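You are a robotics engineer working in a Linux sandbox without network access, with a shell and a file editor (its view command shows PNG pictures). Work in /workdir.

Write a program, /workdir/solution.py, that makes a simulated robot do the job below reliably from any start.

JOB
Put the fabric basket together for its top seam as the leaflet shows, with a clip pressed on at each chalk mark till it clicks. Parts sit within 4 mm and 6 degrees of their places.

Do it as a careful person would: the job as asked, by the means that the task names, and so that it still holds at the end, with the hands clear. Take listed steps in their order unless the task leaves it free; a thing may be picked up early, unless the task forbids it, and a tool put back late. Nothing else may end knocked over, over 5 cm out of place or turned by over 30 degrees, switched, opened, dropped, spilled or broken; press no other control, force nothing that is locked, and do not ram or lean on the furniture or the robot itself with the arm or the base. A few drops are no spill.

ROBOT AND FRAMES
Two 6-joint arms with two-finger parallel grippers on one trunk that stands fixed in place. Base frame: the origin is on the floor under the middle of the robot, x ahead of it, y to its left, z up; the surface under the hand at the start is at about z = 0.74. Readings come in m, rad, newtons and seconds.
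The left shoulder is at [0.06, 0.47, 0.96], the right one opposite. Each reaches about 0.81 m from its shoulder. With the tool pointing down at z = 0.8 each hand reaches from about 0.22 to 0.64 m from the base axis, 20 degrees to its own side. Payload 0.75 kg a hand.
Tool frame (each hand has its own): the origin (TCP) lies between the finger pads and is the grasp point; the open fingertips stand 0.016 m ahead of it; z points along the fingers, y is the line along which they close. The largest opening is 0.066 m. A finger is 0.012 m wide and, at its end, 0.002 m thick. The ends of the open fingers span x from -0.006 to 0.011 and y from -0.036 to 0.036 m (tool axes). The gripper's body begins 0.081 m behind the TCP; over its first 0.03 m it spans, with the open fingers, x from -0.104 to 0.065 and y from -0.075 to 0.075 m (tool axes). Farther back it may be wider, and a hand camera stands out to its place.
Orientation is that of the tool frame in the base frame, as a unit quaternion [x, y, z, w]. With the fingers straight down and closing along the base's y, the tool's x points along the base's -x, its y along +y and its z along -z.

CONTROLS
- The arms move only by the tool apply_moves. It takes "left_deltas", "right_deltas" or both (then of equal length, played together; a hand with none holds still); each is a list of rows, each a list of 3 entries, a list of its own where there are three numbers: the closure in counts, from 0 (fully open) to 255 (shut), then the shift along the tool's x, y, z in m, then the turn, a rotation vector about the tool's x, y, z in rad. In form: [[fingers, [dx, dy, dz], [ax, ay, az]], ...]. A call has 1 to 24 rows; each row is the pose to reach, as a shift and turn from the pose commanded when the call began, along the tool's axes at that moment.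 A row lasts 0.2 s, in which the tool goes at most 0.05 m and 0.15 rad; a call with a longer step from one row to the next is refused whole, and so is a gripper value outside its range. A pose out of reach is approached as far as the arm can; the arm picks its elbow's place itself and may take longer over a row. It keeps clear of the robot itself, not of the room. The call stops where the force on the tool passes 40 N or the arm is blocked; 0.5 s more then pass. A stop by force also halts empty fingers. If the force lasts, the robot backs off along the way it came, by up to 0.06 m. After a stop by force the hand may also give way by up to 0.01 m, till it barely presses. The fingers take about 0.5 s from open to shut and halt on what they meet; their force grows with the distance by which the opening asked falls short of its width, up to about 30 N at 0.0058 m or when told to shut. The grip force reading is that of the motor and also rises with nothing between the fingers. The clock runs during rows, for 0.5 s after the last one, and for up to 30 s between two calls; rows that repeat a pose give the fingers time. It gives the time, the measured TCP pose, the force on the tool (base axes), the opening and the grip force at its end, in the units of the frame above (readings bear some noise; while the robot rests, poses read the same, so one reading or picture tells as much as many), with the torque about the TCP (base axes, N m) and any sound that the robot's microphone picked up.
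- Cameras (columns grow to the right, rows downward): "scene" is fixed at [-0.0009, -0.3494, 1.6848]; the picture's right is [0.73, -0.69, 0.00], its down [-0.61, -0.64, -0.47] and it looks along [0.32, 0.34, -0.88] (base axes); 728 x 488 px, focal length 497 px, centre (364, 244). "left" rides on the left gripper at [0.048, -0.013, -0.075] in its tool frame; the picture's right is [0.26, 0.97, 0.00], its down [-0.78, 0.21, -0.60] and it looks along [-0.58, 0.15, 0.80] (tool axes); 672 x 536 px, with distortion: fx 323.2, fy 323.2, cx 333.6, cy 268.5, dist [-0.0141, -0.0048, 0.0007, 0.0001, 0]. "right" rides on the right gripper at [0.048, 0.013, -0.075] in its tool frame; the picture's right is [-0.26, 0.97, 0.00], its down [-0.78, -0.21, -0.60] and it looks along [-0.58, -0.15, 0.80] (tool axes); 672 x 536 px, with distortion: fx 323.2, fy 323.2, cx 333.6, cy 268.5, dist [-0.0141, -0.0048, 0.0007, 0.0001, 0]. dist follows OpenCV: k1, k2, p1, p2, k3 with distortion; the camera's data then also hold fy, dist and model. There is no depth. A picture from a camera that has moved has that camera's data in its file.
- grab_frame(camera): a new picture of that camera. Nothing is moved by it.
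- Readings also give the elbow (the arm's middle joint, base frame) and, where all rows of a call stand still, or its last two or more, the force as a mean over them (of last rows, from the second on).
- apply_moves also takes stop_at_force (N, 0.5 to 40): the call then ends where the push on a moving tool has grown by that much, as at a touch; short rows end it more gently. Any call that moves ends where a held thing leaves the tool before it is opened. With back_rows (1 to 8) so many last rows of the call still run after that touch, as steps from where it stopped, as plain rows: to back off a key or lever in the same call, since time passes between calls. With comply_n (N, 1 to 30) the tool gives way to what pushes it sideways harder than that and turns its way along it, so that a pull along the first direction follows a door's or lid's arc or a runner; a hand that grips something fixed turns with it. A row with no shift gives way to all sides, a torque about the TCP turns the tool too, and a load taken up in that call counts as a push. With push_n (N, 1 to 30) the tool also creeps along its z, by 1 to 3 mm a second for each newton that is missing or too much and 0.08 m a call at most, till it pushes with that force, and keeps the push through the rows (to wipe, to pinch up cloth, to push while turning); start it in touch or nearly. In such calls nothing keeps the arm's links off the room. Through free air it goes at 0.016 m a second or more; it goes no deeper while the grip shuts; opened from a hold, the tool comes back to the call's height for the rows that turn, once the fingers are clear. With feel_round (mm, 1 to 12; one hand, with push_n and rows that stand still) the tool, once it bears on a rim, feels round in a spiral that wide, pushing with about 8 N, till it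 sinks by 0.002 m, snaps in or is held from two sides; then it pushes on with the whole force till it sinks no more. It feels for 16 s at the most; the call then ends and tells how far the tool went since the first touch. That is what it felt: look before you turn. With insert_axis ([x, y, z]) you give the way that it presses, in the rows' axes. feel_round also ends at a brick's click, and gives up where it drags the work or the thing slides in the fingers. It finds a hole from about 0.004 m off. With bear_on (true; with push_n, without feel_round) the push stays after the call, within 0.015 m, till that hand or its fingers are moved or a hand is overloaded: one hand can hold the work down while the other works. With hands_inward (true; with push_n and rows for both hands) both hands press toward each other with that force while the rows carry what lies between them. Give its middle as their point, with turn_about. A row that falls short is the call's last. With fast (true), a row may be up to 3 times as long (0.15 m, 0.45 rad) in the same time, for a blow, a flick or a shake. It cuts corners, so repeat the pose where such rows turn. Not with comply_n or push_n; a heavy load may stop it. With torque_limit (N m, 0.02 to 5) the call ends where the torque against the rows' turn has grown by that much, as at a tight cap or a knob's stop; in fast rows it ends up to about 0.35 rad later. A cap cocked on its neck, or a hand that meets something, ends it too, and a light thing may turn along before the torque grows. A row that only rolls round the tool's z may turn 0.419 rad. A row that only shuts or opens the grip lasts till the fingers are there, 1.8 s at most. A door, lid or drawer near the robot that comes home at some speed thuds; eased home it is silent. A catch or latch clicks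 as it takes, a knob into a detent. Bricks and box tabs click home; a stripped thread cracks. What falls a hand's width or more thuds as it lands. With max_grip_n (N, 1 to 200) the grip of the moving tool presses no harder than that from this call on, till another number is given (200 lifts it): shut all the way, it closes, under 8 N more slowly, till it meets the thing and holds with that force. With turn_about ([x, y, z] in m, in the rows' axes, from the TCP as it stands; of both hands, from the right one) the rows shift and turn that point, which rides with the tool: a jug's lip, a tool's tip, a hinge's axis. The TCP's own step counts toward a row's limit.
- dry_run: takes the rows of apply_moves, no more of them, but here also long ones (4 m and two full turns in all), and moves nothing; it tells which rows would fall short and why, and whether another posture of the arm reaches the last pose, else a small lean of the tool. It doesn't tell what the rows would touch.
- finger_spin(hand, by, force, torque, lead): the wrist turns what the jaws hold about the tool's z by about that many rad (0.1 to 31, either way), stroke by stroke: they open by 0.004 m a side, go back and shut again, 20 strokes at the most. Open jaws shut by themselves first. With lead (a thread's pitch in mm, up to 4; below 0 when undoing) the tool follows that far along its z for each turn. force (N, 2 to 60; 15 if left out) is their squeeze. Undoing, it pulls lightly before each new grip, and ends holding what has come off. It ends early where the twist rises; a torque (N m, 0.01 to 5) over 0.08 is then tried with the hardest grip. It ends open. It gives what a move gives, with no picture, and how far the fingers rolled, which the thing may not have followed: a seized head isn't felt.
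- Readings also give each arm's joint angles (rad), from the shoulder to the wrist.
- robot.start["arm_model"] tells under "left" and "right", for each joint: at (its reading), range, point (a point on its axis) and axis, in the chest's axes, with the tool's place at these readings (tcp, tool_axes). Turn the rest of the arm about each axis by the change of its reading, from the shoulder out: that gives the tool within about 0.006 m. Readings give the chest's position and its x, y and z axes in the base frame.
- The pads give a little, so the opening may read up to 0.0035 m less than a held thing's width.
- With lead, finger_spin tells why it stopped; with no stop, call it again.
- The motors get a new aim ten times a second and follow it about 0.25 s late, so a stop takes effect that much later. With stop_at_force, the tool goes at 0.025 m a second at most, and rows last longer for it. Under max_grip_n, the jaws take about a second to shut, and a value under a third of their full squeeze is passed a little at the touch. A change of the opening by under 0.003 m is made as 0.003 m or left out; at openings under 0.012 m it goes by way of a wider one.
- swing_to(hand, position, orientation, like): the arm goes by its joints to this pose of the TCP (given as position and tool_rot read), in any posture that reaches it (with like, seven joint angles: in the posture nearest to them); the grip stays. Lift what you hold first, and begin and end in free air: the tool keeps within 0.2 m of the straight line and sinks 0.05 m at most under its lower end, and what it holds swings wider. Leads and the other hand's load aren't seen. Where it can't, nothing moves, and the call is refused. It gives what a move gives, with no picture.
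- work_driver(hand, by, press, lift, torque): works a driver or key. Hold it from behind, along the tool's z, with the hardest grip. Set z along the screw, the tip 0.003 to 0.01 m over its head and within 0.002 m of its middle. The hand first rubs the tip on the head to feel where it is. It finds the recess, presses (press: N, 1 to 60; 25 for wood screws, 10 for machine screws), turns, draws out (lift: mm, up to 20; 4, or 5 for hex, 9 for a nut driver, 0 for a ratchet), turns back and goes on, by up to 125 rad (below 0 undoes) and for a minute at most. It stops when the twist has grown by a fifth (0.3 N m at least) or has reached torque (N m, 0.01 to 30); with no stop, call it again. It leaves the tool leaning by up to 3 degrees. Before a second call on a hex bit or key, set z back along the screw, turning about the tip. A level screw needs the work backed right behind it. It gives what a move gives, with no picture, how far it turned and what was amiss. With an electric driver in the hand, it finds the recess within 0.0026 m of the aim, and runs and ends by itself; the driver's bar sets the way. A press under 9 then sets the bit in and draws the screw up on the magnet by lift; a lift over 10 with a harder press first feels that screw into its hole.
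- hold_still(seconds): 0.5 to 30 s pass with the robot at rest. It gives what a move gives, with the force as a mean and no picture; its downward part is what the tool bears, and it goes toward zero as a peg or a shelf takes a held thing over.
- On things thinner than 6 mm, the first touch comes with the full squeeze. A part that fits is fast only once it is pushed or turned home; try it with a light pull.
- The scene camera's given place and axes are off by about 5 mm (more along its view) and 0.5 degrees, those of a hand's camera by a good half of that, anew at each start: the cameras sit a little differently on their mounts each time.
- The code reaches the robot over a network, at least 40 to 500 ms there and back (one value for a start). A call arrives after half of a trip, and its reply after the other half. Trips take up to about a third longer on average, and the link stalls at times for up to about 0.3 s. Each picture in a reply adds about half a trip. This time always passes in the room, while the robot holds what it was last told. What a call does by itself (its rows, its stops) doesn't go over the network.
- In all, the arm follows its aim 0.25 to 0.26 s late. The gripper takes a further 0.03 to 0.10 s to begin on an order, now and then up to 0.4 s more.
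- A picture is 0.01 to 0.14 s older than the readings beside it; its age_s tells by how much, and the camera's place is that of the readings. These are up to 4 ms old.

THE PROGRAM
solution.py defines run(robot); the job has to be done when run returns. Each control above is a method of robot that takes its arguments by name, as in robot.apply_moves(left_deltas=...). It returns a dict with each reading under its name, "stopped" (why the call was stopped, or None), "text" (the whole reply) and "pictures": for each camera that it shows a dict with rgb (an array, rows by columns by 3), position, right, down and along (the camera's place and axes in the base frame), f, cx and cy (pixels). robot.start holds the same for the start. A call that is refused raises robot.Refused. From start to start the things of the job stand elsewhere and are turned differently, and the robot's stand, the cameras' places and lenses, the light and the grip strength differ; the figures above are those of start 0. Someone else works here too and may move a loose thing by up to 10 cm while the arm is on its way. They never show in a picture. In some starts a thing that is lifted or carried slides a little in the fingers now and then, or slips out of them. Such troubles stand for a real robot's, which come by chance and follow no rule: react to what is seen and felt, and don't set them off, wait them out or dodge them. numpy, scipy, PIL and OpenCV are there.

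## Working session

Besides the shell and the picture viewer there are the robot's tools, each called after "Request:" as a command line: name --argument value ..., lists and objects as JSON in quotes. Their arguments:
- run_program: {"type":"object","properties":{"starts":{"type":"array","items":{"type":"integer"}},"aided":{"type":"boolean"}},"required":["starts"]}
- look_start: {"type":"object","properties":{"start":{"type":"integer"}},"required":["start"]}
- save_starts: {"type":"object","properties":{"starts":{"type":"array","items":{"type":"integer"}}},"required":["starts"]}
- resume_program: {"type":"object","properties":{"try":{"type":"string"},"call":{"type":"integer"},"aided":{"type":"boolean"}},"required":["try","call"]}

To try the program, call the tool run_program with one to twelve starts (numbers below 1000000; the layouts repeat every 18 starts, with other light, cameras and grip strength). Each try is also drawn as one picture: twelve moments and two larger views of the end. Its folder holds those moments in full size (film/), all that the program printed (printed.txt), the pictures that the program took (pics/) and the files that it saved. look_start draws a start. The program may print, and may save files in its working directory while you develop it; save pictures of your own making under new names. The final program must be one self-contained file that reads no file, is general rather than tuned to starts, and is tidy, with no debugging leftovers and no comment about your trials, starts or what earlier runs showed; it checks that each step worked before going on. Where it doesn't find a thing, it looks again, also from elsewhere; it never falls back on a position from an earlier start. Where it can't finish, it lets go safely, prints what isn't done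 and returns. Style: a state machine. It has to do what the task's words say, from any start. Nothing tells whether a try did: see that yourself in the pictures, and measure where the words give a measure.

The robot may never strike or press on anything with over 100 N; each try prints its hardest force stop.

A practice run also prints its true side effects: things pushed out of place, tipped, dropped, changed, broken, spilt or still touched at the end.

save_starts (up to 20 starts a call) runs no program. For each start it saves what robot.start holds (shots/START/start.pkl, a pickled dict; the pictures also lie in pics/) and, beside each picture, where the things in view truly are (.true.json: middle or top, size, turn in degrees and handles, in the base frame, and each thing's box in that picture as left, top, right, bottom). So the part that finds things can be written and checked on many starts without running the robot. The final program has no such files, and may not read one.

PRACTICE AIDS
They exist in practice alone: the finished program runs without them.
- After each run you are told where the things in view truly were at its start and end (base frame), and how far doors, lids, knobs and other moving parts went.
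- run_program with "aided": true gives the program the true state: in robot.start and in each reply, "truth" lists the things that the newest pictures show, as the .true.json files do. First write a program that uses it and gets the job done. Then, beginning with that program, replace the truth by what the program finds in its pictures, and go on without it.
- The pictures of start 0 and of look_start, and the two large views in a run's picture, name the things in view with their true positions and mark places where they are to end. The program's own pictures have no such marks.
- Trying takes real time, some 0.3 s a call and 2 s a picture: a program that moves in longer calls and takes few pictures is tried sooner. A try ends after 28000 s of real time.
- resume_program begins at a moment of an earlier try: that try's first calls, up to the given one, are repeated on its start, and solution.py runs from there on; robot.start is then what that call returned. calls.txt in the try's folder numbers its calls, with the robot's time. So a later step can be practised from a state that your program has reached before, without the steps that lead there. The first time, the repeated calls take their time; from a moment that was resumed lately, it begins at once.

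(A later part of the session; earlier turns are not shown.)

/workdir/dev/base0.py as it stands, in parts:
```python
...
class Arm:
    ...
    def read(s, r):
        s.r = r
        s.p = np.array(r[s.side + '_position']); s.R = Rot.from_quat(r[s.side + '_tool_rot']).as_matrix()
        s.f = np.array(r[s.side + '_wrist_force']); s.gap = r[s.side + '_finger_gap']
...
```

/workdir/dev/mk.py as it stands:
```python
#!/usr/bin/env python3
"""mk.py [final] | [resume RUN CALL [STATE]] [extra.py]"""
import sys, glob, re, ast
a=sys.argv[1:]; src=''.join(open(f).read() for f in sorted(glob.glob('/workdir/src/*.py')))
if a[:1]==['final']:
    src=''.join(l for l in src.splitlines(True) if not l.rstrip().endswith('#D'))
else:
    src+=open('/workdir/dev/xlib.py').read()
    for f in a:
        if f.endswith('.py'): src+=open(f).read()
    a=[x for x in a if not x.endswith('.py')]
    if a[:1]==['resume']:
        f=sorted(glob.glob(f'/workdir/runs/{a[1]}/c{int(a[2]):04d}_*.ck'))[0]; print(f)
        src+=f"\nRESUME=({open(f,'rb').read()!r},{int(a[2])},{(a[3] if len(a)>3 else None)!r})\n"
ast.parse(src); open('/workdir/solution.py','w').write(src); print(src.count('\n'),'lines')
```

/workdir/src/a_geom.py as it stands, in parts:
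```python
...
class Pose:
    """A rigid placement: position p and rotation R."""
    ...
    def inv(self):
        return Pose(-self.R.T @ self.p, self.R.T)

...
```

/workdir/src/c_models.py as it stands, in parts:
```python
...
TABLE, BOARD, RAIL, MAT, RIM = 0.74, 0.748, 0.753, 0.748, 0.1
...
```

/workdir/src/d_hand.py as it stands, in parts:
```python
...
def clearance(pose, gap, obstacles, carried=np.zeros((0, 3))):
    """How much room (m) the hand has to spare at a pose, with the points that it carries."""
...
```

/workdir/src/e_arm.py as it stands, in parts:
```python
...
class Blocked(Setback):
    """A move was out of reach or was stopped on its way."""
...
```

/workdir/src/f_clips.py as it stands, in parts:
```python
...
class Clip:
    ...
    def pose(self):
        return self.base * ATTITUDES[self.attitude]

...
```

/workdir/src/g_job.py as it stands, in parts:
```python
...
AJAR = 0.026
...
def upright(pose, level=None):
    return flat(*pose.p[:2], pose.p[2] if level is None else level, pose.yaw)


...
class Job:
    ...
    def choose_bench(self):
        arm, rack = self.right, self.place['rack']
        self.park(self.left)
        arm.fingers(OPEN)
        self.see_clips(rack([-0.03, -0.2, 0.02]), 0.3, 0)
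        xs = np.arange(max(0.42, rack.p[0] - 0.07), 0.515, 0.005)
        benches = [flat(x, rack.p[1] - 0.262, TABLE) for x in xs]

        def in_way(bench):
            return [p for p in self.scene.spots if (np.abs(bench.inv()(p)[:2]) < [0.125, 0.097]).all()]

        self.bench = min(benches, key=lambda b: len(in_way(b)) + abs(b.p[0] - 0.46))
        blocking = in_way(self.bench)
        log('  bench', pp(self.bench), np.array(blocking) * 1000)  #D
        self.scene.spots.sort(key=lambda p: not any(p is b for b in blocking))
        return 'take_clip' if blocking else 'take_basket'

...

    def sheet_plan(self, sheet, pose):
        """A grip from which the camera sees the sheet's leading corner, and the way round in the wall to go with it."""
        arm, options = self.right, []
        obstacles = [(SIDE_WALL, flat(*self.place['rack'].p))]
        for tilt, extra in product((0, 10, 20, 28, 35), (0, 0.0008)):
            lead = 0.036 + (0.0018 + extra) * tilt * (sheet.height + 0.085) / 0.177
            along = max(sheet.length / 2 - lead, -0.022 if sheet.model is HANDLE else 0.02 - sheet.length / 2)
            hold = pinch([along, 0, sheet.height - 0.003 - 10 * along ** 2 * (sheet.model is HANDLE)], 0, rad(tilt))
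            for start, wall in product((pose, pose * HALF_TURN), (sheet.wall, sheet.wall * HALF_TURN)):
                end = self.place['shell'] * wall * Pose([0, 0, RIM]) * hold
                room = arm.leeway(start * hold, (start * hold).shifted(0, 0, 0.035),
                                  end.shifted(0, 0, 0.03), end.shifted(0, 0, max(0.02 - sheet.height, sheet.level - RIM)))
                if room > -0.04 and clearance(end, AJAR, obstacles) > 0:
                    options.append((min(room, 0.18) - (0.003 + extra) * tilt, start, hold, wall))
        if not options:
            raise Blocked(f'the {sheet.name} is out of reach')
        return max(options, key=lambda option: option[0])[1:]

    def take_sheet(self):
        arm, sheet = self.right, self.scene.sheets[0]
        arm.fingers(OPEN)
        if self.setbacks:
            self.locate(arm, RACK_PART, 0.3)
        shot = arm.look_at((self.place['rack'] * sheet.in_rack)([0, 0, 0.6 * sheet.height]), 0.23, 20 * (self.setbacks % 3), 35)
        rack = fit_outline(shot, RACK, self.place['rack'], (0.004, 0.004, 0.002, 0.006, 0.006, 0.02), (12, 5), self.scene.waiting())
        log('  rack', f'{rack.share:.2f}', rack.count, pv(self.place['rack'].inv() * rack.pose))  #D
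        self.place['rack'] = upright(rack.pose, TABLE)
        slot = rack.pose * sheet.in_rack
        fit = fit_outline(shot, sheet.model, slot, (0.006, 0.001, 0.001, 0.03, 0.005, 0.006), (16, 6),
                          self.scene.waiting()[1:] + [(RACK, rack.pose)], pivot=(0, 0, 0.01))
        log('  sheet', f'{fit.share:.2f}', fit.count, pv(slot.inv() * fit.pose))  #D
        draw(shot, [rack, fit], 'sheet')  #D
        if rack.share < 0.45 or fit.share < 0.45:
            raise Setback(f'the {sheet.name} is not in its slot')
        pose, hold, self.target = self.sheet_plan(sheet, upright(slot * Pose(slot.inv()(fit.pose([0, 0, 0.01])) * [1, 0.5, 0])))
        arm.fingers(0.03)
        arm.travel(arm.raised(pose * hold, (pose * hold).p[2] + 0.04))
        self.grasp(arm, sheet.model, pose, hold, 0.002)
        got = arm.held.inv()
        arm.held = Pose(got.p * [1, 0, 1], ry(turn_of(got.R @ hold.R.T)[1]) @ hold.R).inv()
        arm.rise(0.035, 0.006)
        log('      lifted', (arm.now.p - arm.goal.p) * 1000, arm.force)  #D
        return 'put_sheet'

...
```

```bash
cd /workdir && cat src/f_clips.py dev/xlib.py dev/mont.py; nproc; free -g
```

```text
# ---------------------------------------------------------------- clips

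CLIP_MIDDLE = np.array([0, 0, 0.018])
ATTITUDES = {'upright': Pose(), 'on its side': Pose([-0.018, 0, 0.007], ry(rad(90))),
             'on a leg': Pose([0, 0.018, 0.0113], rx(rad(99))), 'on its head': Pose([0, 0, 0.033], rx(np.pi))}


def green_spots(shot):
    """The places of green blobs that have about the size of a clip."""
    _, _, stats, middles = cv2.connectedComponentsWithStats((shot.colour('green') > 0.6).astype(np.uint8))
    spots = shot.on_level(middles[1:], TABLE + 0.021)
    area = stats[1:, 4] * (1000 * np.linalg.norm(spots - shot.camera.p, axis=1) / shot.f[0]) ** 2
    return spots[(area > 70) & (area < 2500)]


class Clip:
    """A loose clip: its attitude, and the level frame that it rests on."""

    def __init__(self, attitude, base, share=1.0):
        self.attitude, self.base, self.share = attitude, base, share

    @property
    def pose(self):
        return self.base * ATTITUDES[self.attitude]

    @property
    def middle(self):
        return self.pose(CLIP_MIDDLE)


def floor_misfit(points, levels, rack):
    """For places and the levels that a clip would rest on there: 0 where the rack allows that, else 1."""
    x, y, _ = rack.inv()(points).T
    out = np.maximum(np.abs(x), np.abs(y)) - 0.1425
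    astride = (np.abs(x[:, None] - np.array(CLIP_RAILS) / 1000).min(1) < 0.005) & (np.abs(y) < 0.125)
    return 1.0 - np.select([levels == TABLE, levels == BOARD], [out > -0.003, out < 0.006], astride)


def match_clip(shots, spot, rack, others, reach=0.016):
    """The clip near a spot, from its silhouettes in some pictures."""
    point = np.r_[spot[:2], TABLE + 0.02]
    kinds = [(name, yaw) for name in ATTITUDES for yaw in rad(np.arange(0, 360 if 'its side' in name or 'leg' in name else 180, 15))]
    levels = np.repeat([TABLE, BOARD, RAIL], len(lattice(reach, 0.001)))
    shifts = np.tile(lattice(reach, 0.001), (3, 1)) + (levels - BOARD)[:, None] * UP
    poses = [Clip(name, flat(*point[:2], BOARD, yaw)).pose for name, yaw in kinds]
    patches = [Patch(shot, point, 1.2, others) for shot in shots]
    scores = sum(patch.scores(CLIP, poses, shifts, 1) for patch in patches)
    scores -= 25 * len(shots) * floor_misfit(point + shifts, levels, rack)
    found = []
    for i in np.argsort(-scores.max(1))[:6]:
        base = flat(*point[:2], BOARD, kinds[i][1]).shifted(shifts[scores[i].argmax()])
        each = [refine_clip(shot, Clip(kinds[i][0], base), others, 0.0025, 9) for shot in shots]
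        each[-1].share = np.mean([clip.share for clip in each])
        yaw = np.mean([wrap(clip.base.yaw - base.yaw) for clip in each]) + base.yaw
        found.append(Clip(kinds[i][0], flat(*each[-1].base.p, yaw), each[-1].share))
    log('      match', [(c.attitude, round(np.degrees(c.base.yaw)), round(c.base.p[2] * 1000 - 740), round(float(c.share), 2)) for c in found])  #D
    return max(found, key=lambda clip: clip.share)


def refine_clip(shot, clip, others, reach, swing):
    """A clip's place and turn from one picture, within reach (m) and swing (degrees) of what is known."""
    patch = Patch(shot, clip.middle, 2, others)
    poses = [Clip(clip.attitude, clip.base * flat(0, 0, 0, a)).pose for a in rad(np.arange(-swing, swing + 1, 3))]
    pose, _ = best_match([patch], CLIP, poses, lattice(reach, 0.0005))
    return Clip(clip.attitude, pose * ATTITUDES[clip.attitude].inv(), patch.overlap(CLIP, pose))


def held_clip(shot, tool, held):
    """Where a clip sits between the pads, which let it slide and turn only in their plane."""
    guess = tool * held
    middle, angles = guess(CLIP_MIDDLE), np.arange(-32, 33, 4)
    shifts = lattice(0.009, 0.00075, tool.R[:, 0], tool.R[:, 2])
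    patch = Patch(shot, middle, 2)
    pose, _ = best_match([patch], CLIP, [guess.turned(turn(rad(a) * tool.R[:, 1]), middle) for a in angles], shifts,
                         bonus=-1500 * np.linalg.norm(shifts, axis=1) - 0.6 * np.abs(angles)[:, None])
    fit = fit_outline(shot, CLIP, pose, (0.001, 0.001, 0.001, 0.02, 0.02, 0.01), (3,), pivot=CLIP_MIDDLE)
    fit.share = patch.overlap(CLIP, fit.pose)
    return fit


FINGERTIP = np.array([0.003, 0, 0.016])


def clip_grip(closing, lean):
    """A tool pose in a clip's frame. closing 0 or 180: across its legs; lean 0: from over its head (degrees)."""
    R = rz(rad(closing)) @ ry(rad(lean)) @ DOWN
    if closing % 180:
        aim = [0, 0, 0.025] + 0.002 * R[:, 2]
    else:
        aim = [0, 0, 0.0255] if abs(lean) <= 20 else [0, 0, 0.014] + 0.002 * R[:, 2]
    return Pose(aim - R @ FINGERTIP, R)


CLIP_GRIPS = [clip_grip(closing, lean) for closing in (0, 180, 90, 270)
              for lean in (range(-115, 116, 5) if closing % 180 else range(-180, 180, 5))]


def slope(tool):
    """How far (degrees) the fingers are from pointing straight down."""
    return 180 - np.degrees(tool.tilt)


import pickle, time
np.set_printoptions(precision=2, suppress=True, linewidth=200)
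def pp(T): return f"{T.p*1000} yaw {np.degrees(T.yaw):.1f} lean {np.degrees(T.R[:2,2])}"
def pv(T): return f"{T.p*1000} rot {np.degrees(turn_of(T.R))}"
class Counting:
    def __init__(s, robot, n=0): s.r, s.n, s.start, s.Refused, s.last = robot, n, robot.start, robot.Refused, robot.start
    def __getattr__(s, k):
        f = getattr(s.r, k)
        def g(**a):
            s.n += 1; r = f(**a); s.last = r if 'time_s' in r else s.last
            if 'truth' in r and r.get('pictures'): DEV['truth'] = r['truth']
            if r.get('stopped') or r.get('heard'): log('   ##', r.get('stopped'), r.get('heard'))
            return r
        return g
DEV = {'robot': None, 'truth': [], 'n': 0, 'log': None}
def log(*a):
    if DEV['log'] is None: DEV['log'] = open('log.txt', 'w')
    print(f"[{DEV['robot'].n if DEV['robot'] else 0}]", *a, file=DEV['log'], flush=True)
def draw(shot, fits, name, k=1.5):
    im = cv2.resize(np.clip(shot.rgb[:, :, ::-1], 0, 255).astype(np.uint8), None, fx=k, fy=k, interpolation=cv2.INTER_CUBIC)
    for f in fits:
        if not hasattr(f, 'debug'): continue
        for a, g in zip(f.debug[0], f.debug[2]):
            cv2.circle(im, tuple(((a + 0.5) * k * 16 - 8).astype(int).tolist()), 16, (0, 255, 0) if g else (255, 0, 255), -1, cv2.LINE_AA, 4)
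    n = DEV['robot'].n if DEV['robot'] else 0
    cv2.imwrite(f'd{n:04d}_{name}.jpg', im)
    d = dict(shot.__dict__, camera=(shot.camera.p, shot.camera.R), read=None, maps={}, rgb=cv2.imencode('.png', np.clip(shot.rgb, 0, 255).astype(np.uint8))[1], free=cv2.imencode('.png', shot.free.astype(np.uint8))[1])
    d = {k: v for k, v in d.items() if not isinstance(v, Pose)}
    pickle.dump((d, [(f.pose.p, f.pose.R) for f in fits]), open(f'd{n:04d}_{name}.pkl', 'wb'))
def tell(*names):
    for t in DEV['truth']:
        if any(n in t['name'] for n in names): log('   TRUE', t['name'], t['centre'], t['yaw'], t['tilt'], t['foot_top_z'])
def freeze(x):
    if isinstance(x, Scene) and DEV.get('in_scene'): return ('@s',)
    for k, v in globals().items():
        if v is x and k.isupper() and not isinstance(x, (int, float, str, bool, type(None), tuple, np.ndarray)): return ('@g', k)
    if isinstance(x, Counting): return ('@r',)
    if isinstance(x, Shot): return None
    if type(x) is dict: return ('@d', [(freeze(k), freeze(v)) for k, v in x.items()])
    if type(x) in (list, tuple): return ('@l' if type(x) is list else '@t', [freeze(v) for v in x])
    if type(x).__name__ in globals() and hasattr(x, '__dict__') and type(x).__module__ == Pose.__module__: return ('@o', type(x).__name__, {k: freeze(v) for k, v in x.__dict__.items() if k not in ('reply', 'debug')})
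    return x
def thaw(x):
    if type(x) is not tuple: return x
    if x[0] == '@g': return globals()[x[1]]
    if x[0] == '@r': return DEV['robot']
    if x[0] == '@s': return None
    if x[0] == '@d': return {thaw(k): thaw(v) for k, v in x[1]}
    if x[0] in ('@l', '@t'): return (list if x[0] == '@l' else tuple)(thaw(v) for v in x[1])
    o = object.__new__(globals()[x[1]]); o.__dict__.update({k: thaw(v) for k, v in x[2].items()}); return o
def checkpoint(job, state):
    log('STATE', state, f"t={DEV['robot'].last.get('time_s',0):.0f}")
    pickle.dump(DEV.get('moves'), open('moves.pkl', 'wb'))
    DEV['in_scene'] = True; sc = freeze({k: v for k, v in job.scene.__dict__.items() if k != 'arms'})
    pickle.dump(((freeze(job), sc), state), open(f"c{DEV['robot'].n:04d}_{state}.ck", 'wb'))
RESUME = None
def dev_job(robot):
    if not RESUME:
        DEV['robot'] = Counting(robot); return Job(DEV['robot']), 'survey'
    DEV['robot'] = Counting(robot, RESUME[1]); j, state = pickle.loads(RESUME[0]); job = thaw(j[0])
    job.scene = object.__new__(Scene); job.scene.__dict__.update(thaw(j[1])); job.scene.arms = [job.left, job.right]; job.left.scene = job.right.scene = job.scene; job.place = job.scene.place
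    for a in (job.left, job.right): a.take(robot.start)
    return job, RESUME[2] or state
import cv2,sys,numpy as np
def mont(fs,out,cols=2,scale=1.0,rot=True,label=True,crop=None):
    ims=[]
    for f in fs:
        i=cv2.imread(f) if isinstance(f,str) else f
        if crop: i=i[crop[1]:crop[3],crop[0]:crop[2]]
        if rot and not (isinstance(f,str) and 'scene' in f): i=cv2.rotate(i,cv2.ROTATE_180)
        i=cv2.resize(i,None,fx=scale,fy=scale,interpolation=cv2.INTER_CUBIC if scale>1 else cv2.INTER_AREA)
        if label and isinstance(f,str): cv2.putText(i,f.split('/')[-1][:-4],(5,18),0,0.55,(0,255,255),2)
        ims.append(i)
    H=max(i.shape[0] for i in ims);W=max(i.shape[1] for i in ims)
    rows=(len(ims)+cols-1)//cols
    M=np.zeros((H*rows,W*cols,3),np.uint8)
    for k,i in enumerate(ims): M[k//cols*H:k//cols*H+i.shape[0],k%cols*W:k%cols*W+i.shape[1]]=i
    cv2.imwrite(out,M)
if __name__=='__main__':
    import argparse
    a=argparse.ArgumentParser();a.add_argument('fs',nargs='+');a.add_argument('-c',type=int,default=2);a.add_argument('-s',type=float,default=1);a.add_argument('-o',default='v/a.png');a.add_argument('-n',action='store_true');a.add_argument('--crop',default=None)
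    a=a.parse_args();mont(a.fs,a.o,a.c,a.s,not a.n,crop=[int(x) for x in a.crop.split(',')] if a.crop else None)
2
               total        used        free      shared  buff/cache   available
Mem:               3           0           3           0           0           3
Swap:              0           0           0
```

```bash
cd /workdir && sed -n 284,302p src/g_job.py; cat dev/t44.py; df -h /workdir | tail -1; du -sh runs
```

```text
        arm.held = arm.now.inv() * self.place['shell'] * relative
        return self.target.inv() * relative

    def lowest(self, tool, heights):
        """The first of some heights at which the fingers, shut or ajar, stay clear of the basket's walls."""
        walls = [(SHELL_BULK, self.place['shell'])]
        return next(z for z in heights if all(clearance(tool(z), gap, walls) > 0.003 for gap in (0.003, AJAR)))

    def put_insert(self):
        arm, insert = self.left, self.scene.inserts[0]

        def tool(height):
            return (self.place['shell'] * self.target).shifted(0, 0, height) * arm.held.inv()

        arm.travel(tool(0.127), 0.025)
        for _ in range(4):
            arm.arrive(tool(0.11), arm.held.p)
            miss = self.watch_insert(insert)
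            if np.abs(miss.p[:2]).max() < 0.0015 and miss.apart(Pose())[1] < 0.018:
exec(open('/workdir/dev/lib.py').read())
job=object.__new__(Job); job.scene=Scene(); job.place=job.scene.place
arm=job.right=object.__new__(Arm); arm.side='right'; arm.offset=np.zeros(6)
for rack in ((0.407,-0.21),(0.457,-0.26),(0.457,-0.21),(0.507,-0.21)):
  for bx in (0.43,0.46,0.49,0.51):
    job.place['rack']=flat(*rack,TABLE); job.place['shell']=flat(bx,rack[1]-0.262,TABLE); out=[]
    for sh in sheets():
        try:
            start,hold,wall=job.sheet_plan(sh,job.place['rack']*sh.in_rack)
            end=job.place['shell']*wall*Pose([0,0,RIM])*hold
            out.append(f"t{slope(hold):.0f}/{(sh.length/2-hold.p[0])*1000:.0f} {arm.leeway(start*hold,(start*hold).shifted(0,0,0.035)):.2f} {arm.leeway(end.shifted(0,0,0.03),end.shifted(0,0,max(0.02-sh.height,sh.level-RIM))):.2f}")
        except Blocked: out.append('----')
    print(rack,bx,' | '.join(out))
/dev/vda        252G  2.8G   79G   4% /
1.2G	runs
```

```bash
cd /workdir && python3 - <<'E'
import re
s=open('src/g_job.py').read()
s=s.replace("""        self.bench = min(benches, key=lambda b: len(in_way(b)) + abs(b.p[0] - 0.46))
""","""        def serves(bench):
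            return all(self.sheet_plans(sheet, rack * sheet.in_rack, bench, 0.02) for sheet in self.scene.sheets)

        self.bench = next(filter(serves, sorted(benches, key=lambda b: len(in_way(b)) + abs(b.p[0] - 0.45))), benches[0])
""")
s=s.replace('''    def sheet_plan(self, sheet, pose):
        """A grip from which the camera sees the sheet's leading corner, and the way round in the wall to go with it."""''','''    def sheet_plans(self, sheet, pose, basket, leeway):
        """Grips from which the camera sees the sheet's leading corner, each with its way round in the wall; the best first."""''')
s=s.replace("end = self.place['shell'] * wall * Pose([0, 0, RIM]) * hold","end = basket * wall * Pose([0, 0, RIM]) * hold")
s=s.replace("if room > -0.04 and clearance(end, AJAR, obstacles) > 0:","if room > leeway and clearance(end, AJAR, obstacles) > 0:")
s=s.replace("""        if not options:
            raise Blocked(f'the {sheet.name} is out of reach')
        return max(options, key=lambda option: option[0])[1:]
""","""        return [option[1:] for option in sorted(options, key=lambda option: -option[0])]
""")
s=s.replace("""        pose, hold, self.target = self.sheet_plan(sheet, upright(slot * Pose(slot.inv()(fit.pose([0, 0, 0.01])) * [1, 0.5, 0])))
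""","""        pose = upright(slot * Pose(slot.inv()(fit.pose([0, 0, 0.01])) * [1, 0.5, 0]))
        plans = self.sheet_plans(sheet, pose, self.place['shell'], -0.04)
        if not plans:
            raise Blocked(f'the {sheet.name} is out of reach')
        pose, hold, self.target = plans[0]
""")
open('src/g_job.py','w').write(s)
E
python3 dev/mk.py
```

```text
1873 lines
```

Request:
run_program --starts '[0,1,4]' --aided true

```text
start 0: the program crashed; ended at 445 s after 244 calls; force stops 0; side effects: none; picture: runs/023_start0/film.png
truly, at the start (base frame, m): basket shell middle [0.435, 0.065, 0.79], turned -92.0 degrees; striped lining middle [0.47, 0.367, 0.796], turned -99.0 degrees; base pad middle [0.322, 0.39, 0.765], turned -99.0 degrees; long stiffener middle [0.523, -0.148, 0.794], turned -90.0 degrees; short stiffener middle [0.522, -0.3, 0.777], turned -90.0 degrees; basket handle middle [0.419, -0.138, 0.8], turned -90.0 degrees; long stiffener middle [0.473, -0.148, 0.794], turned -90.0 degrees; short stiffener middle [0.472, -0.3, 0.777], turned -90.0 degrees; basket handle middle [0.419, -0.282, 0.8], turned -90.0 degrees; binding clip middle [0.325, 0.012, 0.749], turned -173.0 degrees; binding clip middle [0.335, -0.157, 0.764], turned 87.0 degrees; binding clip middle [0.359, -0.24, 0.769], turned -90.0 degrees; binding clip middle [0.367, -0.354, 0.764], turned 47.0 degrees; binding clip middle [0.245, -0.09, 0.756], turned -21.0 degrees; binding clip middle [0.25, -0.223, 0.756], turned 94.0 degrees; binding clip middle [0.279, -0.244, 0.764], turned -5.0 degrees
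truly, at the end (base frame, m): basket shell middle [0.451, -0.472, 0.79], turned 179.0 degrees; striped lining middle [0.451, -0.472, 0.792], turned 179.0 degrees; base pad middle [0.451, -0.472, 0.765], turned 179.0 degrees; long stiffener middle [0.451, -0.537, 0.79], turned 179.0 degrees; short stiffener middle [0.361, -0.47, 0.773], turned -91.0 degrees; basket handle middle [0.415, -0.139, 0.8], turned -91.0 degrees; long stiffener middle [0.454, -0.407, 0.79], turned -1.0 degrees; basket handle middle [0.542, -0.473, 0.854], turned -91.0 degrees; binding clip middle [0.325, 0.012, 0.749], turned -173.0 degrees; binding clip middle [0.331, -0.157, 0.764], turned 86.0 degrees; binding clip middle [0.354, -0.24, 0.769], turned -91.0 degrees; binding clip middle [0.36, -0.354, 0.764], turned 46.0 degrees; binding clip middle [0.245, -0.09, 0.756], turned -21.0 degrees; binding clip middle [0.248, -0.223, 0.756], turned 91.0 degrees; binding clip middle [0.273, -0.243, 0.764], turned -6.0 degrees; binding clip middle [0.277, -0.366, 0.756], turned -25.0 degrees
Traceback (most recent call last):
  File "solution.py", line 1801, in run
    state = getattr(job, state)()
  File "solution.py", line 1575, in check_sheet
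    basket = self.basket_in(shot, arm).pose
             ~~~~~~~~~~~~~~^^^^^^^^^^^
  File "solution.py", line 1282, in basket_in
    others = self.scene.fittings(before) + [(arm.load, arm.now * arm.held)] * (arm.load is not None)
                                                       ~~~~~~~~^~~~~~~~~~
  File "solution.py", line 52, in __mul__
    return Pose(self.p + self.R @ other.p, self.R @ other.R)
                                  ^^^^^^^
AttributeError: 'NoneType' object has no attribute 'p'

start 1: the program crashed; ended at 568 s after 277 calls; force stops 0; side effects: none; picture: runs/023_start1/film.png
truly, at the start (base frame, m): basket shell middle [0.415, 0.081, 0.79], turned -77.0 degrees; striped lining middle [0.517, 0.458, 0.796], turned 120.0 degrees; base pad middle [0.334, 0.374, 0.765], turned -89.0 degrees; long stiffener middle [0.523, -0.148, 0.794], turned -90.0 degrees; short stiffener middle [0.522, -0.3, 0.777], turned -90.0 degrees; basket handle middle [0.419, -0.138, 0.8], turned -90.0 degrees; long stiffener middle [0.473, -0.148, 0.794], turned -90.0 degrees; short stiffener middle [0.472, -0.3, 0.777], turned -90.0 degrees; basket handle middle [0.419, -0.282, 0.8], turned -90.0 degrees; binding clip middle [0.391, -0.085, 0.764], turned 34.0 degrees; binding clip middle [0.359, -0.18, 0.769], turned -90.0 degrees; binding clip middle [0.359, -0.24, 0.769], turned -90.0 degrees; binding clip middle [0.386, -0.314, 0.764], turned 15.0 degrees; binding clip middle [0.338, -0.126, 0.764], turned -26.0 degrees; binding clip middle [0.317, -0.21, 0.764], turned -76.0 degrees; binding clip middle [0.299, -0.24, 0.769], turned -90.0 degrees
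truly, at the end (base frame, m): basket shell middle [0.464, -0.467, 0.79], turned 0.0 degrees; striped lining middle [0.464, -0.466, 0.792], turned 0.0 degrees; base pad middle [0.465, -0.465, 0.765], turned 0.0 degrees; long stiffener middle [0.464, -0.532, 0.79], turned 180.0 degrees; short stiffener middle [0.374, -0.465, 0.773], turned -91.0 degrees; basket handle middle [0.418, -0.138, 0.8], turned -90.0 degrees; long stiffener middle [0.464, -0.401, 0.79], turned 0.0 degrees; basket handle middle [0.554, -0.466, 0.854], turned -91.0 degrees; binding clip middle [0.39, -0.085, 0.764], turned 34.0 degrees; binding clip middle [0.358, -0.18, 0.769], turned -90.0 degrees; binding clip middle [0.358, -0.24, 0.769], turned -90.0 degrees; binding clip middle [0.385, -0.314, 0.764], turned 15.0 degrees; binding clip middle [0.337, -0.126, 0.764], turned -26.0 degrees; binding clip middle [0.316, -0.21, 0.764], turned -76.0 degrees; binding clip middle [0.298, -0.24, 0.769], turned -90.0 degrees; binding clip middle [0.335, -0.378, 0.747], turned 106.0 degrees
Setback in put_insert: it does not go in
Setback in put_insert: it does not go in
Traceback (most recent call last):
  File "solution.py", line 1801, in run
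    state = getattr(job, state)()
  File "solution.py", line 1575, in check_sheet
    basket = self.basket_in(shot, arm).pose
             ~~~~~~~~~~~~~~^^^^^^^^^^^
  File "solution.py", line 1282, in basket_in
    others = self.scene.fittings(before) + [(arm.load, arm.now * arm.held)] * (arm.load is not None)
                                                       ~~~~~~~~^~~~~~~~~~
  File "solution.py", line 52, in __mul__
    return Pose(self.p + self.R @ other.p, self.R @ other.R)
                                  ^^^^^^^
AttributeError: 'NoneType' object has no attribute 'p'

start 4: the program ran to its end; ended at 155 s after 77 calls; force stops 0; side effects: basket lining is still touched; picture: runs/023_start4/film.png
truly, at the start (base frame, m): basket shell middle [0.496, 0.075, 0.79], turned -76.0 degrees; striped lining middle [0.571, 0.364, 0.796], turned -93.0 degrees; base pad middle [0.422, 0.372, 0.765], turned -93.0 degrees; long stiffener middle [0.623, -0.148, 0.794], turned -90.0 degrees; short stiffener middle [0.622, -0.3, 0.777], turned -90.0 degrees; basket handle middle [0.519, -0.138, 0.8], turned -90.0 degrees; long stiffener middle [0.573, -0.148, 0.794], turned -90.0 degrees; short stiffener middle [0.572, -0.3, 0.777], turned -90.0 degrees; basket handle middle [0.519, -0.282, 0.8], turned -90.0 degrees; binding clip middle [0.46, -0.078, 0.764], turned -126.0 degrees; binding clip middle [0.459, -0.18, 0.769], turned -90.0 degrees; binding clip middle [0.459, -0.24, 0.769], turned -90.0 degrees; binding clip middle [0.439, -0.27, 0.764], turned -6.0 degrees; binding clip middle [0.333, -0.074, 0.756], turned -166.0 degrees; binding clip middle [0.419, -0.15, 0.764], turned 92.0 degrees; binding clip middle [0.376, -0.198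, 0.764], turned -93.0 degrees
truly, at the end (base frame, m): basket shell middle [0.585, 0.112, 0.87], turned -77.0 degrees; striped lining middle [0.585, 0.111, 0.914], turned -77.0 degrees; base pad middle [0.422, 0.372, 0.765], turned -93.0 degrees; long stiffener middle [0.623, -0.148, 0.794], turned -90.0 degrees; short stiffener middle [0.622, -0.3, 0.777], turned -90.0 degrees; basket handle middle [0.519, -0.138, 0.8], turned -90.0 degrees; long stiffener middle [0.573, -0.148, 0.794], turned -90.0 degrees; short stiffener middle [0.572, -0.3, 0.777], turned -90.0 degrees; basket handle middle [0.519, -0.282, 0.8], turned -90.0 degrees; binding clip middle [0.46, -0.078, 0.764], turned -126.0 degrees; binding clip middle [0.459, -0.18, 0.769], turned -90.0 degrees; binding clip middle [0.459, -0.24, 0.769], turned -90.0 degrees; binding clip middle [0.439, -0.27, 0.764], turned -6.0 degrees; binding clip middle [0.333, -0.074, 0.756], turned -166.0 degrees; binding clip middle [0.419, -0.15, 0.764], turned 92.0 degrees; binding clip middle [0.376, -0.198, 0.764], turned -93.0 degrees
Setback in put_insert: it does not go in
Setback in put_insert: the lining does not hang in the hand as it should
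Setback in put_insert: the lining does not hang in the hand as it should
Setback in put_insert: out of reach
Setback in put_insert: out of reach
Setback in put_insert: out of reach
Not done: lining, pad, long stiffener, long stiffener, short stiffener, short stiffener, handle, handle, clip, clip, clip, clip, clip, clip, clip, clip
```

```bash
cd /workdir; grep -v stroke runs/023_start4/log.txt | sed 's/  */ /g' | cut -c1-220 | tail -52
```

```text
[13] locate shell 0 0.97 232 [502.56 76.23 743.34] yaw -77.3 lean [-1.87 -1.64]
[15] locate shell 1 0.99 215 [501.68 78.38 741.68] yaw -77.2 lean [-1.74 -1.56]
[15] learn [489.52 67.35 740. ] yaw -76.9 lean [-0.07 -0.07] [-0. 0.06 0.06 -2.23 0.05 -0.1 ]
[17] locate shell 0 0.99 242 [489.64 67.55 738.19] yaw -77.1 lean [ 0.12 -0.36]
[17] learn [489.54 68.77 739.39] yaw -76.5 lean [ 0.01 -0.29] [-0. -0.14 0.23 -2.15 0.06 -0.69]
[19] locate shell 0 0.96 222 [490.44 67.93 740.74] yaw -76.6 lean [0.05 0.31]
[19] learn [490.53 68.86 740.28] yaw -76.7 lean [0.03 0.16] [-0. -0.1 0.22 -2.01 0.11 -0.55]
[21] locate shell 0 0.93 200 [490.16 70.67 739.64] yaw -76.4 lean [-0.23 -0.43]
[21] learn [491.15 69.88 739.87] yaw -76.2 lean [-0.25 -0.34] [ 0. 0.08 -0.1 -2. 0.2 -0.76]
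[21] STATE take_insert t=46
[23] locate lining 0 0.85 110 [572.01 355.69 747.75] yaw -93.7 lean [ 0.03 -0.04]
[25] locate lining 1 0.94 153 [570.07 355.64 748.26] yaw -93.6 lean [-0.22 0.16]
[28] before 0.91 41 [-1.21 0.17 0.71] rot [ 0. -0.01 -0.24]
[32] grasp [-87.3 0. 88. ] rot [ 127.28 -127.28 -0. ] [-0.91 0.1 -2.12] rot [-0.02 -0.32 0.08] 0.0021
[33] STATE put_insert t=68
[39] locate shell 0 0.97 98 [496.97 73.01 741.04] yaw -76.1 lean [-0.94 -0.3 ]
[39] watch 0.90 164 [-3.09 0.92 -2.47] rot [-1.26 0.6 0.77] [ -4.35 0.99 106.72] rot [-1.17 0.73 0.8 ]
[39] TRUE basket shell [0.496, 0.075, 0.79] -76.0 0 [0.74, 0.84]
[39] TRUE striped lining [0.496, 0.079, 0.895] -75.0 1 [0.846, 0.944]
[44] locate shell 0 0.97 103 [496.83 73.67 740.86] yaw -75.9 lean [-0.72 -0.39]
[44] watch 0.89 169 [ 0.54 -0.23 1.23] rot [ 0.15 -0.27 -0.17] [ 1.06 -0.27 111.39] rot [ 0.04 -0.35 -0.14]
[44] TRUE basket shell [0.496, 0.075, 0.79] -76.0 0 [0.74, 0.84]
[44] TRUE striped lining [0.495, 0.074, 0.9] -76.0 1 [0.85, 0.949]
[46] sink [0.86 0.61 0.35] [-5.43 -2.39 -0.02] [0.7 1.3 2.5]
[47] sink [1.88 1.01 7.91] [-2.32 -4.81 2.06] [-3.5 2.9 11.7]
[47] SETBACK in put_insert: it does not go in
[47] STATE recover t=99
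[49] STATE put_insert t=102
[55] locate shell 0 0.83 78 [561.62 94.15 741.37] yaw -77.9 lean [ 0.14 -0.81]
[57] locate shell 1 0.79 55 [540.08 81.71 740.01] yaw -77.5 lean [ 0.14 -0.52]
[57] watch 0.51 65 [-1.6 -4.99 -8.09] rot [-0.98 0.38 0.69] [ -0.89 -5.37 102.03] rot [-1.13 0.4 0.66]
[57] TRUE basket shell [0.495, 0.076, 0.853] -76.0 2 [0.799, 0.907]
[57] TRUE striped lining [0.495, 0.075, 0.896] -76.0 1 [0.846, 0.946]
[58] SETBACK in put_insert: the lining does not hang in the hand as it should
[58] STATE recover t=116
[60] STATE put_insert t=122
[66] locate shell 0 0.84 69 [608.24 106.35 743.08] yaw -78.1 lean [ 0.47 -1.08]
[68] locate shell 1 0.81 56 [588.01 96.05 741.99] yaw -78.0 lean [ 0.36 -0.71]
[68] watch 0.52 65 [-2.51 -4.34 -8.63] rot [-1.38 0.05 0.33] [ -2.64 -4.92 100.59] rot [-1.52 0.17 0.07]
[68] TRUE basket shell [0.543, 0.092, 0.852] -77.0 2 [0.798, 0.906]
[68] TRUE striped lining [0.544, 0.091, 0.896] -77.0 1 [0.846, 0.946]
[69] SETBACK in put_insert: the lining does not hang in the hand as it should
[69] STATE recover t=137
[71] STATE put_insert t=142
[72] SETBACK in put_insert: out of reach
[72] STATE recover t=146
[74] STATE put_insert t=150
[75] SETBACK in put_insert: out of reach
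[75] STATE recover t=152
[76] STATE put_insert t=153
[77] SETBACK in put_insert: out of reach
[77] STATE give_up t=155
```

```bash
cd /workdir && grep -v stroke runs/023_start1/log.txt | sed 's/  */ /g' | cut -c1-200 | grep -n -E "STATE|watch|TRUE|sink|SETB|check|##|before|grasp" | sed -n 1,75p
```

```text
1:[0] STATE survey t=0
21:[23] STATE take_insert t=46
24:[30] before 0.81 30 [ 0.04 -1.19 0.45] rot [-0.02 -0. 0.05]
25:[34] grasp [87.3 0. 88. ] rot [127.28 127.28 0. ] [ 0.24 0.88 -1.94] rot [-0.28 0.56 -0.21] 0.002
26:[35] STATE put_insert t=71
28:[41] watch 0.88 132 [ 1.52 -1.9 -3.56] rot [ 0.17 0.18 -0.02] [ 1.95 -2.18 107.38] rot [0.2 0.21 0.06]
29:[41] TRUE basket shell [0.415, 0.081, 0.79] -77.0 0 [0.74, 0.84]
30:[41] TRUE striped lining [0.414, 0.082, 0.898] -77.0 1 [0.849, 0.946]
32:[45] watch 0.93 140 [-0.09 0.05 1.73] rot [-0.2 0.19 -0.17] [ 0.26 0.27 111.62] rot [-0.05 0.19 -0.08]
33:[45] TRUE basket shell [0.415, 0.081, 0.79] -77.0 0 [0.74, 0.84]
34:[45] TRUE striped lining [0.412, 0.08, 0.901] -77.0 1 [0.852, 0.951]
35:[47] sink [1.2 1.56 0.65] [-3.64 -2.74 0.61] [-0.3 0.7 3.9]
36:[48] sink [1.45 1.41 0.31] [3.41 0.62 4.63] [-0.8 -0.4 2.2]
37:[53] STATE check_insert t=108
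39:[55] check 0.99 123 [ 0.03 -0.08 -0.8 ] rot [-0.15 -0.07 0.11]
40:[55] STATE take_insert t=113
43:[63] before 0.89 103 [0.84 0.13 0.55] rot [ 0.01 -0.16 -0.05]
44:[66] grasp [ 0. 0. 30.] rot [180. -0. 0.] [-0.3 0.12 -0.28] rot [-0.18 -0.01 -0.26] 0.0039
45:[67] STATE put_insert t=138
47:[73] watch 0.82 124 [-0.19 -2.35 -2.79] rot [ 0.07 -0.44 -0.16] [ -0.79 -2.37 107.03] rot [ 0.01 -0.3 -0.34]
48:[73] TRUE basket shell [0.415, 0.08, 0.79] -77.0 0 [0.74, 0.84]
49:[73] TRUE base pad [0.414, 0.082, 0.863] -77.0 0 [0.845, 0.88]
51:[77] watch 0.78 120 [-0.83 4.34 -1.97] rot [0.75 0.3 0.38] [ -1.51 4.62 107.95] rot [0.61 0.6 0.21]
52:[77] TRUE basket shell [0.415, 0.08, 0.79] -77.0 0 [0.74, 0.84]
53:[77] TRUE base pad [0.417, 0.082, 0.866] -77.0 1 [0.848, 0.884]
55:[83] watch 0.83 126 [ 0.77 -3.21 1.93] rot [-0.48 -0.22 -0.2 ] [ 0.78 -3.52 110.6 ] rot [-0.68 -0.25 -0.08]
56:[83] TRUE basket shell [0.415, 0.08, 0.79] -77.0 0 [0.74, 0.84]
57:[83] TRUE base pad [0.413, 0.08, 0.867] -77.0 1 [0.849, 0.885]
59:[89] watch 0.82 124 [ 0.18 -0.34 0.41] rot [ 0. -0.01 -0.06] [ -0.9 -0.3 110.31] rot [-0.25 -0.06 -0.32]
60:[89] TRUE basket shell [0.415, 0.08, 0.79] -77.0 0 [0.74, 0.84]
61:[89] TRUE base pad [0.416, 0.082, 0.866] -77.0 0 [0.849, 0.884]
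62:[91] sink [3.23 0.42 7.87] [ -3.42 -12.81 0.06] [ 0.2 -0.2 10.6]
63:[91] SETBACK in put_insert: it does not go in
64:[91] STATE recover t=182
65:[93] STATE put_insert t=185
67:[99] watch 0.83 126 [-0.53 0.14 -0.06] rot [-0.1 -0.19 -0.31] [ 0. 0.66 109.92] rot [ 0.07 -0.24 -0.38]
68:[99] TRUE basket shell [0.415, 0.08, 0.79] -77.0 0 [0.74, 0.84]
69:[99] TRUE base pad [0.417, 0.081, 0.866] -77.0 0 [0.849, 0.883]
70:[101] sink [ 2.98 -0.43 7.2 ] [ -6.06 -10.72 2.03] [ 0.9 1.2 10.2]
71:[101] SETBACK in put_insert: it does not go in
72:[101] STATE recover t=199
73:[103] STATE put_insert t=202
75:[107] watch 0.79 120 [-0.67 -0.59 -0.07] rot [ 0.02 -0.17 -0.09] [ -0.99 -1.2 110.04] rot [-0.22 0.2 -0.11]
76:[107] TRUE basket shell [0.416, 0.079, 0.79] -77.0 0 [0.74, 0.84]
77:[107] TRUE base pad [0.416, 0.081, 0.866] -76.0 1 [0.848, 0.884]
78:[109] sink [-0.21 0.8 -2.21] [8.87 4.59 1.91] [ 0.7 -1.4 1. ]
79:[110] sink [ 0.48 -0.74 0.11] [ 4.06 4.06 -2.05] [ 0.4 -0.3 1.8]
80:[113] STATE check_insert t=221
82:[115] check 0.98 176 [0.58 2.08 1.49] rot [-0.05 -0.31 -0.03]
83:[115] STATE choose_bench t=227
86:[118] STATE take_basket t=235
88:[123] before 0.83 172 [-0. -1.43 -0.15] rot [-0.23 -0.28 0.05]
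89:[127] grasp [90.5 0. 90. ] rot [-120.95 -120.95 -12.71] [ 0.3 -0.5 -1.79] rot [ 0.43 -0.11 0.28] 0.0082
90:[128] STATE put_basket t=261
98:[143] STATE take_sheet t=299
101:[151] grasp [41. 0. 89.] rot [180. -0. 0.] [-0.33 0.6 -0.04] rot [-0.18 0.05 -0.27] 0.0012
103:[152] STATE put_sheet t=322
110:[162] sink [-1.22 0.44 0.91] [-4. 1.29 -2.93] [ 0.5 -0.4 3.4]
111:[163] sink [0.38 0.18 0.75] [-0.41 -6.74 -1.81] [ 1.4 -0.3 2.5]
114:[165] sink [-1.05 0.47 -0.38] [ 1.78 -5.38 2.07] [0.5 0.5 2.6]
115:[170] STATE check_sheet t=358
116:[170] TRUE basket shell [0.463, -0.468, 0.79] 0.0 0 [0.74, 0.84]
117:[170] TRUE long stiffener [0.521, -0.148, 0.794] -90.0 1 [0.748, 0.84]
118:[170] TRUE short stiffener [0.522, -0.3, 0.777] -90.0 0 [0.748, 0.806]
119:[170] TRUE basket handle [0.419, -0.138, 0.8] -90.0 0 [0.748, 0.852]
120:[170] TRUE long stiffener [0.461, -0.403, 0.871] 0.0 4 [0.82, 0.923]
121:[170] TRUE short stiffener [0.472, -0.3, 0.777] -90.0 0 [0.748, 0.806]
122:[170] TRUE basket handle [0.419, -0.282, 0.8] -90.0 0 [0.748, 0.852]
123:[170] STATE take_sheet t=358
126:[178] grasp [41. 0. 89.] rot [180. -0. 0.] [ 0.59 0.74 -2.67] rot [ 0.04 0.16 -0.07] 0.0012
128:[179] STATE put_sheet t=376
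135:[188] sink [-0.48 0.74 -0.25] [-4.21 1.32 0.41] [-0.4 0.2 2.6]
136:[189] sink [0.54 0.68 0.69] [ 3.73 -2.62 -2.12] [ 0.9 -1. 3.2]
139:[191] sink [0.17 0.02 0.35] [-3.49 -0.69 1.25] [ 0.3 -0.2 2.1]
140:[196] STATE check_sheet t=409
```

```bash
cd /workdir && ls runs/023_start1 | grep -E "jpg" | tr '\n' ' ' | cut -c1-900; python3 dev/mont.py runs/023_start1/d0045_watch.jpg runs/023_start1/d0046_own.jpg runs/023_start1/d0089_watch.jpg runs/023_start1/d0090_own.jpg -c 2 -s 0.62
```

```text
d0002_rack.jpg d0004_rack.jpg d0006_rack.jpg d0008_rack.jpg d0010_rack.jpg d0012_rack.jpg d0015_shell.jpg d0017_shell.jpg d0019_shell.jpg d0021_shell.jpg d0023_shell.jpg d0025_lining.jpg d0027_lining.jpg d0030_before.jpg d0041_shell.jpg d0041_watch.jpg d0042_own.jpg d0045_shell.jpg d0045_watch.jpg d0046_own.jpg d0055_check.jpg d0055_shell.jpg d0058_pad.jpg d0060_pad.jpg d0063_before.jpg d0073_shell.jpg d0073_watch.jpg d0074_own.jpg d0077_shell.jpg d0077_watch.jpg d0078_own.jpg d0083_shell.jpg d0083_watch.jpg d0084_own.jpg d0089_shell.jpg d0089_watch.jpg d0090_own.jpg d0099_shell.jpg d0099_watch.jpg d0100_own.jpg d0107_shell.jpg d0107_watch.jpg d0108_own.jpg d0115_check.jpg d0115_shell.jpg d0118_spots.jpg d0120_shell.jpg d0123_before.jpg d0132_held.jpg d0138_shell.jpg d0140_shell.jpg d0143_shell.jpg d0146_sheet.jpg d0154_held.jpg d0157_held.jpg d0157_over.jpg d0161_over.jpg d0164_held.jpg
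```

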